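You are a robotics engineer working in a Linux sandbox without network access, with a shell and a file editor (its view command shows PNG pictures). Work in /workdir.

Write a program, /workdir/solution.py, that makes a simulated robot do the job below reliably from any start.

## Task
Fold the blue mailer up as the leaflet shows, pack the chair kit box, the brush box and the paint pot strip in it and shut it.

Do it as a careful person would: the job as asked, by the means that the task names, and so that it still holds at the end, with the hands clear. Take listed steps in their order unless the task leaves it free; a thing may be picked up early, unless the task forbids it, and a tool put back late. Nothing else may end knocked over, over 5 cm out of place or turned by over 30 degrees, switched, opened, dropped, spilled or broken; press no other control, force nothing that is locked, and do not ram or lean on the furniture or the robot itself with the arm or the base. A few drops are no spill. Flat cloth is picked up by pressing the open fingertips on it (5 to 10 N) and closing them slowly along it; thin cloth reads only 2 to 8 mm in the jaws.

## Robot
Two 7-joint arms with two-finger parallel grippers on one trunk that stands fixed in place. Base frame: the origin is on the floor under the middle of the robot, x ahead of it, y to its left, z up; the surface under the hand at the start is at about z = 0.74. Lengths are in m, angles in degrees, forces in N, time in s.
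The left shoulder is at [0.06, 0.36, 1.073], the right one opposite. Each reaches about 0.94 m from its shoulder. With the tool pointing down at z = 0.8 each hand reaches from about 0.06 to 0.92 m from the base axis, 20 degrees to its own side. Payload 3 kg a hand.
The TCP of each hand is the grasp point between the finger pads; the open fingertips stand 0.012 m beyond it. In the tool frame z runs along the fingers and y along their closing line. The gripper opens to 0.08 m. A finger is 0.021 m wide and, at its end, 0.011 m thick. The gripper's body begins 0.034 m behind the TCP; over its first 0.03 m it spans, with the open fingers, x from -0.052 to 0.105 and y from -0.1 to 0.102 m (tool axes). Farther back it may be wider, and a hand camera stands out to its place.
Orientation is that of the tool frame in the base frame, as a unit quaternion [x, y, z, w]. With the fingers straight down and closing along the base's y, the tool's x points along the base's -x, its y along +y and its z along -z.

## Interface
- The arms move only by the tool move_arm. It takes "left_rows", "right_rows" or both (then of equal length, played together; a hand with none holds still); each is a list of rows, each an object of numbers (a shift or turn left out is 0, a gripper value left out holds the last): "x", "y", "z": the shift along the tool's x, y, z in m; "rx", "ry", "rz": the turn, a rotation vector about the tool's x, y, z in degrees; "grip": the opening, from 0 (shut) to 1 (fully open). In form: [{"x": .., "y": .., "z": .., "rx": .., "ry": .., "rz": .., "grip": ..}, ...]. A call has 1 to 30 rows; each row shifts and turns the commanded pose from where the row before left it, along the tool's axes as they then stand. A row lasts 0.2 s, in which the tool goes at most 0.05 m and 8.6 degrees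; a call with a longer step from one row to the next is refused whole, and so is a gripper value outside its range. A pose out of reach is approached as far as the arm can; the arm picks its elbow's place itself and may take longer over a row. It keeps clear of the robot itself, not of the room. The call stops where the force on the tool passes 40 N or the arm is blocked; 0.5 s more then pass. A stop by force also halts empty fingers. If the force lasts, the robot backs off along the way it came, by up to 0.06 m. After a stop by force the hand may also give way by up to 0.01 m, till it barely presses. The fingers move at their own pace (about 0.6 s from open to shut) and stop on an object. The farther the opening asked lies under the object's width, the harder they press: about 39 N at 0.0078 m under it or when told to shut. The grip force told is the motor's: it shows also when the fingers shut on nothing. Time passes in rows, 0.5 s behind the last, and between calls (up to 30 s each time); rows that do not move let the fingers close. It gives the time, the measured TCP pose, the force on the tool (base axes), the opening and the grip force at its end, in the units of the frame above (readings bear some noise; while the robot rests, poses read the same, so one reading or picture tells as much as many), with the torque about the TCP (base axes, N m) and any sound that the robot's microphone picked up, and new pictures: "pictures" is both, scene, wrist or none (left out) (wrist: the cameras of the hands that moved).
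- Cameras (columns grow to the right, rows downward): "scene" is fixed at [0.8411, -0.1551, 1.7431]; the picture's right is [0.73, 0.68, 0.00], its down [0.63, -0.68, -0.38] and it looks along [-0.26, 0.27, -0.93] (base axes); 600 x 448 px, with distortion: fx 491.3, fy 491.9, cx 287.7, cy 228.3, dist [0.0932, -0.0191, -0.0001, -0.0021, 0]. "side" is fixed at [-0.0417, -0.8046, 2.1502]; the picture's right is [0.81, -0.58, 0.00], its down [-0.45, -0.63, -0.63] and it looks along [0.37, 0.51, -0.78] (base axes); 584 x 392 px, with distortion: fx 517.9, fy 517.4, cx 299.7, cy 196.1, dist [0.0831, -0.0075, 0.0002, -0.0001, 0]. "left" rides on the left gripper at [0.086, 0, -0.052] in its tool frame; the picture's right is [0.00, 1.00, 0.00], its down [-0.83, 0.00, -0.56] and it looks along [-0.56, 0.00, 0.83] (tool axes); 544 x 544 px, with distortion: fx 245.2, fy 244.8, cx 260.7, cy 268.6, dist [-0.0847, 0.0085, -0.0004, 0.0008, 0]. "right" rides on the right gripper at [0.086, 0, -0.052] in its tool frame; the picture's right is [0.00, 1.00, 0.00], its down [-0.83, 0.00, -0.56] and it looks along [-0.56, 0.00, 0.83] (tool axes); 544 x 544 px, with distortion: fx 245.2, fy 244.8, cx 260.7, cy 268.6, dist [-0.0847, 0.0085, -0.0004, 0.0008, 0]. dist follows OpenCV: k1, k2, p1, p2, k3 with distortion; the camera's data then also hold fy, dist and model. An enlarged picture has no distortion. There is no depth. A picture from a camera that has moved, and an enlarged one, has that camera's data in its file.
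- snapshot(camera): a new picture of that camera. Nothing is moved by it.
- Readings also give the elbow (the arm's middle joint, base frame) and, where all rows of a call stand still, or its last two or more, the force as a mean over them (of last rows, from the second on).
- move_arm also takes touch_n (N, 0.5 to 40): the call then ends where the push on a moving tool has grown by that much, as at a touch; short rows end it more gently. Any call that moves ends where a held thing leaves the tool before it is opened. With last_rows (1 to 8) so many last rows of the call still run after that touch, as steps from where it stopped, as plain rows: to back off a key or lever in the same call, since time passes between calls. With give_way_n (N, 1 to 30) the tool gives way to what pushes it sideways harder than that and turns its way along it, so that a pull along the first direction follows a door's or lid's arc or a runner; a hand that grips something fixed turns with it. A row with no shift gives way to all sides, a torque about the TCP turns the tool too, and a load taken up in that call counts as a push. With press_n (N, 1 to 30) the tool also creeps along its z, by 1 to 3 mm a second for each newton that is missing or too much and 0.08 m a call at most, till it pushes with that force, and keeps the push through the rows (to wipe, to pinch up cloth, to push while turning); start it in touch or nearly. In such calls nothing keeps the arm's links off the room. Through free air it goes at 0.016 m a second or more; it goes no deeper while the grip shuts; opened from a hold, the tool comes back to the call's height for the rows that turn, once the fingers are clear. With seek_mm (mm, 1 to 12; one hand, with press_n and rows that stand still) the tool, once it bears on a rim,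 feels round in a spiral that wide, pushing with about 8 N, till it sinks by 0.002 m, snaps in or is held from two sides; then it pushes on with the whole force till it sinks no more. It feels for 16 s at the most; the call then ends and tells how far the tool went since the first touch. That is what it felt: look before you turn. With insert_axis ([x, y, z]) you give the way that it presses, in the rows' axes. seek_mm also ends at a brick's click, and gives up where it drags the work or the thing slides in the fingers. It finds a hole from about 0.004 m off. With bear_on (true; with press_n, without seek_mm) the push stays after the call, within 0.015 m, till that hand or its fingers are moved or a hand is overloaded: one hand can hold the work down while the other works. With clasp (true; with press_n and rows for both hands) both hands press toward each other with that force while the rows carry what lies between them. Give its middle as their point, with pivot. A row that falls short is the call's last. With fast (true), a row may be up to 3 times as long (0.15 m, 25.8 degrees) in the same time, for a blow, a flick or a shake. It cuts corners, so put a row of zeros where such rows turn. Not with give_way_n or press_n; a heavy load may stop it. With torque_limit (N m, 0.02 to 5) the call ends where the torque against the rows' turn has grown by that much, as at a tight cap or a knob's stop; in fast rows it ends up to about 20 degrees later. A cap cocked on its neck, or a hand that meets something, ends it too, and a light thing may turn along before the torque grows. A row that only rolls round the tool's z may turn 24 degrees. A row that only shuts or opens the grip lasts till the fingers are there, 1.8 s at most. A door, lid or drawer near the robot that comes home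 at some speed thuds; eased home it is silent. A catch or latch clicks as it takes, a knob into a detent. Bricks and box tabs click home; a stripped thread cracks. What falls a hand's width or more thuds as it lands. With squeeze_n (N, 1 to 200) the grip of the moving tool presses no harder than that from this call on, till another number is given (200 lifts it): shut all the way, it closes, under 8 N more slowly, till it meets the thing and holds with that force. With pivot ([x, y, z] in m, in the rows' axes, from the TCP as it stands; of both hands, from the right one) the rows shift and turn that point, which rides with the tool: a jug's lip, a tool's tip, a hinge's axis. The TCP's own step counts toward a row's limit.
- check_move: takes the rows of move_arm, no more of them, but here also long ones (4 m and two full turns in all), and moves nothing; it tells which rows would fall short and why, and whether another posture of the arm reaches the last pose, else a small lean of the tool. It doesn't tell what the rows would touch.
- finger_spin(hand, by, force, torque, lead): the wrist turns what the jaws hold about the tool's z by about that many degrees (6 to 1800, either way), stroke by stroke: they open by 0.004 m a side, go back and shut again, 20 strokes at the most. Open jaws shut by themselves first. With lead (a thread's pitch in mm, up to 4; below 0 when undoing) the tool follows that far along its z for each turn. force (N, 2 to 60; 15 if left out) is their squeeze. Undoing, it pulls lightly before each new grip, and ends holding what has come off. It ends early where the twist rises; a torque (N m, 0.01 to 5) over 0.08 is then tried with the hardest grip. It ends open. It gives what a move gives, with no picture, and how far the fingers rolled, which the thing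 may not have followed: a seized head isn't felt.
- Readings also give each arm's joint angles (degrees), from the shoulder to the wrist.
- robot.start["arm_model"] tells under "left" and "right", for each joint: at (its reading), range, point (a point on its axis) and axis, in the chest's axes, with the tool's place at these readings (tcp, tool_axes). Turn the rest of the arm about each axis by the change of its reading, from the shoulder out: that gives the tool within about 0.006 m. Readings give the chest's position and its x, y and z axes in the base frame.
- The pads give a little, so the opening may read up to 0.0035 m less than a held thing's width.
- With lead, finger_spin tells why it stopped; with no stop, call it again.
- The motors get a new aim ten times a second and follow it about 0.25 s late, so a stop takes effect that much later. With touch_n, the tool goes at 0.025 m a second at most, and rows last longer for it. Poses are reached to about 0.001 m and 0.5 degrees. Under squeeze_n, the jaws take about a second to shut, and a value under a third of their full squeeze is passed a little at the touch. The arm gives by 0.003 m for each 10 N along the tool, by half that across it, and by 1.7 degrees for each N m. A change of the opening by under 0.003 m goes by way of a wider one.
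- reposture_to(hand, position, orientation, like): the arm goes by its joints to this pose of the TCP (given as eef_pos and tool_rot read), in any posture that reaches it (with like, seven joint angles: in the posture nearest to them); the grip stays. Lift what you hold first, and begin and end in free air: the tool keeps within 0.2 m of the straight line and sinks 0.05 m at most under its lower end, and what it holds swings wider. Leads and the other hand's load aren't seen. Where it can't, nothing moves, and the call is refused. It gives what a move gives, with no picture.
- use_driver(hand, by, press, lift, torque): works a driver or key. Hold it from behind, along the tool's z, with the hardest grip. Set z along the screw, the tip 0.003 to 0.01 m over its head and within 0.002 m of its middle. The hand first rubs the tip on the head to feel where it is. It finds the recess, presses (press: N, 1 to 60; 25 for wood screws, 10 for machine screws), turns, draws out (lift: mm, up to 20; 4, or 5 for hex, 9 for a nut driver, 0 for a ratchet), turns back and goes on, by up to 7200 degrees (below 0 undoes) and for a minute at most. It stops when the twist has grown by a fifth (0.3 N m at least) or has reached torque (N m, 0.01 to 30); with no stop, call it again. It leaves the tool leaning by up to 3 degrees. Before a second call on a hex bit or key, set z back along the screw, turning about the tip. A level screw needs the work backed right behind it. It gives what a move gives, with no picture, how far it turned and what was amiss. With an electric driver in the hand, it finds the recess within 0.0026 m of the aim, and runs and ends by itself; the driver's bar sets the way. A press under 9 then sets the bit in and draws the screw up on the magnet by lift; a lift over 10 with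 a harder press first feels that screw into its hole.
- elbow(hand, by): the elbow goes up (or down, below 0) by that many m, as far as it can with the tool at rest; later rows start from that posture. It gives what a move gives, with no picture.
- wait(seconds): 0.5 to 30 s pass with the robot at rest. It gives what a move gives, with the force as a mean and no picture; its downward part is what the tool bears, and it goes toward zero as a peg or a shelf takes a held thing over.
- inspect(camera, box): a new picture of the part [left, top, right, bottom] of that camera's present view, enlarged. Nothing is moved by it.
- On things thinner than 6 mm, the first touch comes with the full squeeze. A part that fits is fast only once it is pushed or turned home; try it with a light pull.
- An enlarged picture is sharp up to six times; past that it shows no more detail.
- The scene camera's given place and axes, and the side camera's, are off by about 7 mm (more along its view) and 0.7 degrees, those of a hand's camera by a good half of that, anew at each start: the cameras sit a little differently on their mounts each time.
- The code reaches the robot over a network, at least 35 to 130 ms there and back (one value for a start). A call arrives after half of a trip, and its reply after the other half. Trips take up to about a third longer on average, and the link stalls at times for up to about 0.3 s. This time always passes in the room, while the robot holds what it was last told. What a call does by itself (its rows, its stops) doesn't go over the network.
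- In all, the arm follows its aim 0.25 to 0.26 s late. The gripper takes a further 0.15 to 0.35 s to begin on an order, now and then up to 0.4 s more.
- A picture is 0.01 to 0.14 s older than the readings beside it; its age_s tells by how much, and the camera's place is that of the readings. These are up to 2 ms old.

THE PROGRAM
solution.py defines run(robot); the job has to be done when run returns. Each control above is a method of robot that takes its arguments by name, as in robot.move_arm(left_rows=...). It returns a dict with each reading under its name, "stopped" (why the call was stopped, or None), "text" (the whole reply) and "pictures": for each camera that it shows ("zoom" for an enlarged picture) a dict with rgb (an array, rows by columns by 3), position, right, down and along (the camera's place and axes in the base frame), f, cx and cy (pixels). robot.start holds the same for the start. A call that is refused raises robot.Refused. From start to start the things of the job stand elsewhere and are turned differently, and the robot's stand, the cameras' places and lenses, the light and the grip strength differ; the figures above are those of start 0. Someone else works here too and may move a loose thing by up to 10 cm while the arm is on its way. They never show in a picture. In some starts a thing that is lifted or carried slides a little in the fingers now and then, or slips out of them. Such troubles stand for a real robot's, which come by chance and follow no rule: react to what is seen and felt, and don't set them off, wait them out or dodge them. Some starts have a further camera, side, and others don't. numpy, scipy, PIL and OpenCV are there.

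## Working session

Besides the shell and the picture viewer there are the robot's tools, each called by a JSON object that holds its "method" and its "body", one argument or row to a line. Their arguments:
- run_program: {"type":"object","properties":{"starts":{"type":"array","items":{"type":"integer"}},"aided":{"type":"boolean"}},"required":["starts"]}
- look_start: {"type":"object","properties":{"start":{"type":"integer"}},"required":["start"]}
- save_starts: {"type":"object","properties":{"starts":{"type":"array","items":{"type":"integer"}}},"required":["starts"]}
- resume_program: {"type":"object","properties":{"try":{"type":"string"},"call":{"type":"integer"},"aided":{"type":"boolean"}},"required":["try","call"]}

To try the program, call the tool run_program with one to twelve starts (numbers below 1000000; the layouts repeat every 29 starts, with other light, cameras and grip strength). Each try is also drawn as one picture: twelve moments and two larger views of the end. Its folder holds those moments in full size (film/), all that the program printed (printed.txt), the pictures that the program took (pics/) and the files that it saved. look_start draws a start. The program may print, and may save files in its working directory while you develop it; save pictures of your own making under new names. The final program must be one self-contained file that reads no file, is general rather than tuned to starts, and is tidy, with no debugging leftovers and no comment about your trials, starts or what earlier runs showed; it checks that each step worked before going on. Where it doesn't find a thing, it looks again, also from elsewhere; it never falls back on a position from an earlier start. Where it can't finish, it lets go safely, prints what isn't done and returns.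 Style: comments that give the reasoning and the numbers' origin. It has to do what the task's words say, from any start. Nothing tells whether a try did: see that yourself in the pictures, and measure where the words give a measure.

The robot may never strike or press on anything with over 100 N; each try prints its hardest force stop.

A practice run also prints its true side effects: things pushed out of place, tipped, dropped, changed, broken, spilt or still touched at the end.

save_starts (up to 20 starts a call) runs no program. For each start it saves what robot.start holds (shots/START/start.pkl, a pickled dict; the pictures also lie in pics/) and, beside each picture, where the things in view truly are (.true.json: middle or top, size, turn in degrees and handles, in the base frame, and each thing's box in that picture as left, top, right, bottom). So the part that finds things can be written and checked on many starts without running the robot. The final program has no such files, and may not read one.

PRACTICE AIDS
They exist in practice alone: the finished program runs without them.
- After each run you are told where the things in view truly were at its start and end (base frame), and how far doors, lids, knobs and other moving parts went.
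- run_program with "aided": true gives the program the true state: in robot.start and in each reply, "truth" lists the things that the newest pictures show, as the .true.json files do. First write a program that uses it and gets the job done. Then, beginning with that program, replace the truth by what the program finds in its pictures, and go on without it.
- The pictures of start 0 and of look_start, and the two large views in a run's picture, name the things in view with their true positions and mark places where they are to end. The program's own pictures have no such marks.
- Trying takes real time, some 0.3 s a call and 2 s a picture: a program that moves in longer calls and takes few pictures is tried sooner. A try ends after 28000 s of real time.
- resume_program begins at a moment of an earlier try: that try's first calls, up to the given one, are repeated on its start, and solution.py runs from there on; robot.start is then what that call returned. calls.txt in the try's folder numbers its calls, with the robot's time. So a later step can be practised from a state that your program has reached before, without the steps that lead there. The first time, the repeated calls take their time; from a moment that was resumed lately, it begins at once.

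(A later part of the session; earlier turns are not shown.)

View /workdir/tmp/s.png

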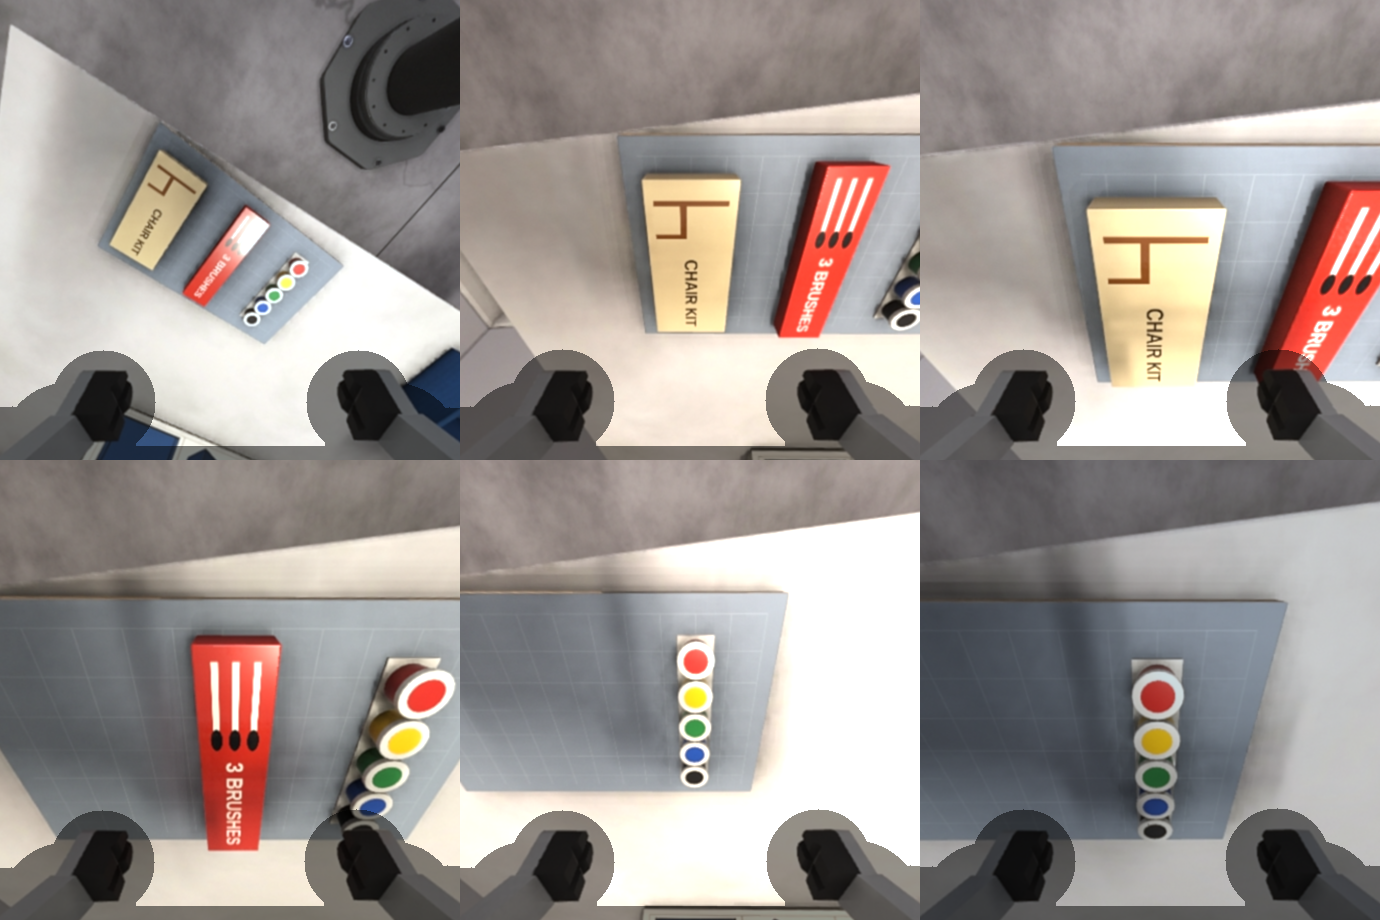

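```bash
cd /workdir; wc -l dev/src/*; cat dev/build
```

```text
  247 dev/src/a_base.py
   74 dev/src/b_card.py
  234 dev/src/c_eyes.py
   26 dev/src/c_truth.py
  182 dev/src/c_vision.py
  134 dev/src/d_plan.py
  624 dev/src/e_job.py
   24 dev/src/m.py
    2 dev/src/m_survey.py
   81 dev/src/z_dev.py
 1628 total
#!/bin/bash
# build [truth|vision] [main.py]
cd /workdir/dev/src; cat a_base.py b_card.py c_vision.py c_eyes.py $([ "$1" = truth ] && echo c_truth.py || echo c_spy.py) d_plan.py e_job.py z_dev.py $2 > /workdir/solution.py; python3 -m pyflakes /workdir/solution.py 2>/dev/null | grep -v -E "redefinition|imported but"; python3 -m py_compile /workdir/solution.py
```

```bash
cd /workdir; cat dev/src/a_base.py dev/src/b_card.py
```

```text
"""Fold the blue mailer as its leaflet shows, pack the three things in it and shut it.

The blank is slid to the table's edge, where a finger gets under its front wall.  From then on
one hand holds the box while the other folds.  A crease springs back to about 0.63 of its
deepest fold, so each flap is folded well past its place first.  Before and after each step the
hand cameras fit a jointed model of the card, which gives the box's place and tells whether the
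step worked.

Lengths are in mm, angles in degrees, forces in N.  Most poses are written in the box's frame:
origin on the table under the middle of the floor panel, x to the right, y toward the lid.
"""
import itertools

import cv2
import numpy as np
from scipy import ndimage, sparse
from scipy.optimize import least_squares
from scipy.sparse.csgraph import dijkstra
from scipy.spatial.transform import Rotation

X, Y, Z = np.eye(3)
LEFT, RIGHT = -1, 1              # also the sign of x on that side of the box
FRONT, BACK = -1, 1              # the sign of y
NAME = {LEFT: 'left', RIGHT: 'right'}
TABLE = 740.0                    # height of the table top, from the robot's description
SHOULDER = {LEFT: np.array([60.0, 360.0]), RIGHT: np.array([60.0, -360.0])}
SHOULDER_HEIGHT = 333.0          # over the table
REACH = 790.0                    # from the shoulder to the wrist, with the elbow still a little bent
WRIST = 207.0                    # from the TCP back to the wrist's axes
FINGER_END = 12.0                # the fingertips stand this far beyond the TCP
FINGER_HALF = 10.5               # half a finger's width
FINGER_THICK = 11.0


class Trouble(Exception):
    """A step did not go as planned."""


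# ---------------------------------------------------------------------------------- geometry

def cs(angle):
    return np.cos(np.radians(angle)), np.sin(np.radians(angle))


def unit(v):
    return np.asarray(v, float) / np.linalg.norm(v)


def wrap(angle):
    return (angle + 180) % 360 - 180


def rot(axis, angle):
    return cv2.Rodrigues(unit(axis) * np.radians(angle))[0]


def axes(z, y):
    """Tool axes with the fingers along z and their closing line as near to y as it can be."""
    z = unit(z)
    y = unit(y - z * (y @ z))
    return np.column_stack([np.cross(y, z), y, z])


def leaning(azimuth, lean):
    """Tool axes with the hand's body leaning toward the azimuth, its camera on the upper side."""
    return rot(Z, azimuth) @ rot(Y, lean) @ axes(-Z, Y)


def outward(side):
    """The azimuth that points away from the box on this side."""
    return 90 - 90 * side


def between(keys, count):
    """Rows of numbers that run through the keys, count to each stretch, the first key left out."""
    keys = np.array(keys, float)
    return [a + (b - a) * k / count for a, b in zip(keys, keys[1:]) for k in range(1, count + 1)]


class Pose:
    """Place and axes of the TCP, with an opening of the jaws if that is to change."""

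    def __init__(self, p, R, gap=None):
        self.p, self.R, self.gap = np.array(p, float), R, gap

    def moved(self, x=0.0, y=0.0, z=0.0):
        return Pose(self.p + (x, y, z), self.R)

    def back(self, distance):
        return Pose(self.p - distance * self.R[:, 2], self.R)

    def opened(self, gap):
        return Pose(self.p, self.R, gap)


def tip(point, R, x=0.0, y=0.0, gap=None):
    """The pose that brings the spot (x, y) of the plane of the fingertips' ends to the point."""
    return Pose(np.asarray(point, float) - R @ (x, y, FINGER_END), R, gap)


class Frame:
    """A frame that lies on the table."""

    def __init__(self, x, y, yaw):
        self.x, self.y, self.yaw = x, y, yaw
        self.origin, self.R = np.array([x, y, TABLE]), rot(Z, yaw)

    def point(self, p):
        return self.origin + np.asarray(p, float) @ self.R.T

    def local(self, p):
        return (np.asarray(p, float) - self.origin) @ self.R

    def pose(self, pose):
        return Pose(self.point(pose.p), self.R @ pose.R, pose.gap)

    def local_pose(self, pose):
        return Pose(self.local(pose.p), self.R.T @ pose.R, pose.gap)


ROOM = Frame(0.0, 0.0, 0.0)      # the base frame, with z counted from the table top


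# ------------------------------------------------------------------------------------ motion

class Arms:
    """Moves the hands through poses given in self.frame, or in a frame named in the call."""

    GIVE = np.array([0.15, 0.15, 0.3])       # mm a newton along the tool's axes

    def __init__(self, robot):
        self.robot, self.reading, self.frame = robot, robot.start, ROOM
        self.aim, self.doubt, self.heard = {}, {}, ''
        for side in NAME:
            self.catch_up(side)

    def call(self, control, **arguments):
        try:
            reply = getattr(self.robot, control)(**arguments)
        except self.robot.Refused as refusal:
            raise Trouble(f'{control} was refused: {refusal}')
        if 'left_eef_pos' in reply:
            self.reading = reply
        self.heard += ''.join(line for line in reply['text'].split('\n') if line.startswith('heard'))
        return reply

    def measured(self, side):
        """The hand's pose in the base frame."""
        name = NAME[side]
        return Pose(1000 * np.array(self.reading[name + '_eef_pos']),
                    Rotation.from_quat(self.reading[name + '_tool_rot']).as_matrix())

    def pose(self, side):
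        return self.frame.local_pose(self.measured(side))

    def aimed(self, side):
        return self.frame.local_pose(self.aim[side])

    def force(self, side):
        return np.array(self.reading[NAME[side] + '_contact_force']) @ self.frame.R

    def gap(self, side):
        return 1000 * self.reading[NAME[side] + '_finger_gap']

    def loaded(self, side):
        return np.linalg.norm(self.force(side)) > 2.5        # a free hand reads up to 2 N

    def catch_up(self, side):
        """Rows count from the commanded pose: the measured one plus what the arm gives."""
        pose = self.measured(side)
        if self.loaded(side):
            pose.p -= pose.R @ (self.GIVE * (pose.R.T @ self.frame.R @ self.force(side)))
        self.aim[side], self.doubt[side] = pose, 2.0

    def refine(self, side):
        """Each move ends about 0.6 mm off at random, so a free hand's readings are averaged in."""
        aim, pose, share = self.aim[side], self.measured(side), self.doubt[side] / (self.doubt[side] + 0.4)
        self.aim[side] = Pose(aim.p + share * (pose.p - aim.p),
                              aim.R @ cv2.Rodrigues(share * cv2.Rodrigues(aim.R.T @ pose.R)[0])[0])
        self.doubt[side] = (1 - share) * self.doubt[side] + 0.06

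    def together(self, paths, step=40.0, turn=7.0, frame=None, **options):
        """Moves the hands in step through their lists of poses; tells why it stopped, if it did."""
        frame = frame or self.frame
        rows, ends, at = {s: [] for s in paths}, {s: [] for s in paths}, dict(self.aim)
        for goals in zip(*paths.values()):
            goals = dict(zip(paths, map(frame.pose, goals)))
            spin = {s: Rotation.from_matrix(at[s].R.T @ g.R).as_rotvec(degrees=True) for s, g in goals.items()}
            count = max(1, *(int(np.ceil(max(np.linalg.norm(g.p - at[s].p) / step, np.linalg.norm(spin[s]) / turn)))
                             for s, g in goals.items()))
            for side, goal in goals.items():
                shift, twist = (goal.p - at[side].p) / count, spin[side] / count
                for k in range(count):
                    row = dict(zip(('x', 'y', 'z', 'rx', 'ry', 'rz'),
                                   map(float, [*(at[side].R.T @ shift / 1000), *twist])))
                    if k == 0 and goal.gap is not None:
                        row['grip'] = float(np.clip(goal.gap / 80, 0, 1))
                    at[side] = Pose(at[side].p + shift, at[side].R @ cv2.Rodrigues(np.radians(twist))[0])
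                    rows[side].append(row)
                    ends[side].append(at[side])
        for first in range(0, len(next(iter(rows.values()))), 30):
            part = slice(first, first + 30)
            reply = self.call('move_arm', **{NAME[s] + '_rows': rows[s][part] for s in paths}, **options)
            stop, short = reply['stopped'], 'out of reach' in reply['text']
            miss = max(np.linalg.norm(self.measured(s).p - ends[s][part][-1].p) for s in paths)
            for side in paths:
                self.aim[side] = ends[side][part][-1]
                if stop or short or 'press_n' in options:
                    self.catch_up(side)
                elif not self.loaded(side):
                    self.refine(side)
            if stop and 'as much as was asked' not in stop and 'left the tool' not in stop:
                raise Trouble(stop)
            if short and miss > 4 and 'press_n' not in options:
                raise Trouble('a pose was out of reach')
            if stop:
                return stop
        return None

    def go(self, side, *poses, **options):
        return self.together({side: poses}, **options)

    def grip(self, side, gap, **options):
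        self.go(side, self.aimed(side).opened(gap), **options)

    def press(self, side, *forces, way=-Z, rows=5, **options):
        """Pushes with each force in turn.  A first touch above 6 N would overshoot to a force stop."""
        for force in forces:
            here = self.aimed(side)
            self.go(side, *[here] * rows, press_n=force, insert_axis=[float(v) for v in here.R.T @ way], **options)

    def reposture(self, side, pose, joints):
        """Goes to the pose through free air, in the arm's posture nearest to these joint angles."""
        pose = self.frame.pose(pose)
        self.call('reposture_to', hand=NAME[side], position=[float(v) for v in pose.p / 1000],
                  orientation=[float(v) for v in Rotation.from_matrix(pose.R).as_quat()], like=list(joints))
        self.catch_up(side)


    def relax(self, side):
        """An elbow that has swung round stays so, and would meet the other arm: brings it back up."""
        if abs(self.reading[NAME[side] + '_joint angles'][0]) > 80:      # the shoulder is turned over
            self.reposture(side, self.aimed(side), (0, 0, 0, 125, 0, 50, 0))
        x, y = unit(self.measured(side).back(WRIST).p[:2] - SHOULDER[side])
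        if abs((1000 * np.array(self.reading[NAME[side] + '_elbow'][:2]) - SHOULDER[side]) @ (-y, x)) > 45:
            self.call('elbow', hand=NAME[side], by=0.2)
            self.catch_up(side)

# ---------------------------------------------------------------------------------- the card
# The die-cut as measured in enlarged pictures.  The card is 3 thick and creased at mid depth.

HALF_CARD = 1.5
HALF_WIDTH, HALF_DEPTH = 88.2, 51.5          # of the floor panel
FRONT_HEIGHT, BACK_HEIGHT, LID_LENGTH = 65.5, 67.1, 99.5
EAR_CREASE, WING_CREASE = 85.0, 77.2         # their distance from the middle
MIDDLE = np.array([0.0, 47.0, 0.0])          # about the blank's centre of area
END = {FRONT: 'front', BACK: 'back'}


def part(side, name):
    return f'{NAME[side]} {name}'


def ear(side, end):
    return part(side, END[end] + ' ear')


def rectangle(x0, x1, y0, y1):
    return [(x0, y0), (x1, y0), (x1, y1), (x0, y1)]


def cut_panels():
    """name: (parent, way from the crease to the free edge, the crease's distance that way, outline)."""
    tuck = [(72.5, 218.1), (72.5, 259), (69.6, 270), (61.5, 278), (50.5, 281)]
    flap = [(85, 54.3), (127, 54.3), (132, 59), (132, 101), (107, 114.5), (85, 116)]
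    wing = [(77.2, 121.7), (86.7, 122.5), (96.4, 125.8), (105.6, 131.1), (115.8, 140), (125.6, 150.3),
            (135, 163), (135, 191), (77.2, 212.2)]
    panels = {'floor': (None, Y, 0, rectangle(-88.2, 88.2, -51.5, 51.5)),
              'front wall': ('floor', -Y, 51.5, rectangle(-85, 85, -117, -51.5)),
              'back wall': ('floor', Y, 51.5, rectangle(-85, 85, 51.5, 118.6)),
              'lid': ('back wall', Y, 118.6, rectangle(-77.5, 77.5, 118.6, 218.1)),
              'tuck flap': ('lid', Y, 218.1, tuck + [(-x, y) for x, y in tuck[::-1]])}
    for side in NAME:
        for name, parent, crease, outline in (
                ('front ear', 'front wall', 85, [(x, -y) for x, y in flap]),
                ('back ear', 'back wall', 85, flap),
                ('lid wing', 'lid', 77.2, wing),
                ('outer wall', 'floor', 88.2, rectangle(88.2, 155.3, -52.7, 52.7)),
                ('wall top', part(side, 'outer wall'), 155.3, rectangle(155.3, 162.2, -48.7, 48.7)),
                ('inner wall', part(side, 'wall top'), 162.2,
                 [(162.2, -48.5), (226.5, -45.6), (226.5, 45.6), (162.2, 48.5)])):
            panels[part(side, name)] = (parent, side * X, crease, [(side * x, y) for x, y in outline])
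    return panels


PANELS = cut_panels()
SPINE = ('front wall', 'back wall', 'lid', 'tuck flap')      # these creases shift a little in any step
FLAT = {name: 0.0 for name in PANELS if name != 'floor'}


def outline_points(spacing):
    """Points along the edges of all panels of the flat blank."""
    points = []
    for _, _, _, outline in PANELS.values():
        for a, b in zip(np.array(outline, float), np.roll(outline, -1, axis=0)):
            points += list(np.linspace(a, b, int(np.linalg.norm(b - a) / spacing) + 1, endpoint=False))
    return np.array(points)


def on_lid(back, lid, along, off=0.0):
    """(y, z) of the point that lies along the lid from its crease and off its inner face."""
    c, s = cs(back + lid)
    return np.array([HALF_DEPTH + BACK_HEIGHT * cs(back)[0] + along * c - off * s,
                     HALF_CARD + BACK_HEIGHT * cs(back)[1] + along * s + off * c])


# The things to pack, widest first so that they stack: length and width.  All are 16 high.
THINGS = {'chair kit box': (112, 52), 'brush box': (125, 32), 'paint pot strip': (108, 22)}
THING_HEIGHT = 16.0
BOARD_HALF, BOARD_HEIGHT = np.array([75.0, 125.0]), 12.0     # the board that they lie on
```

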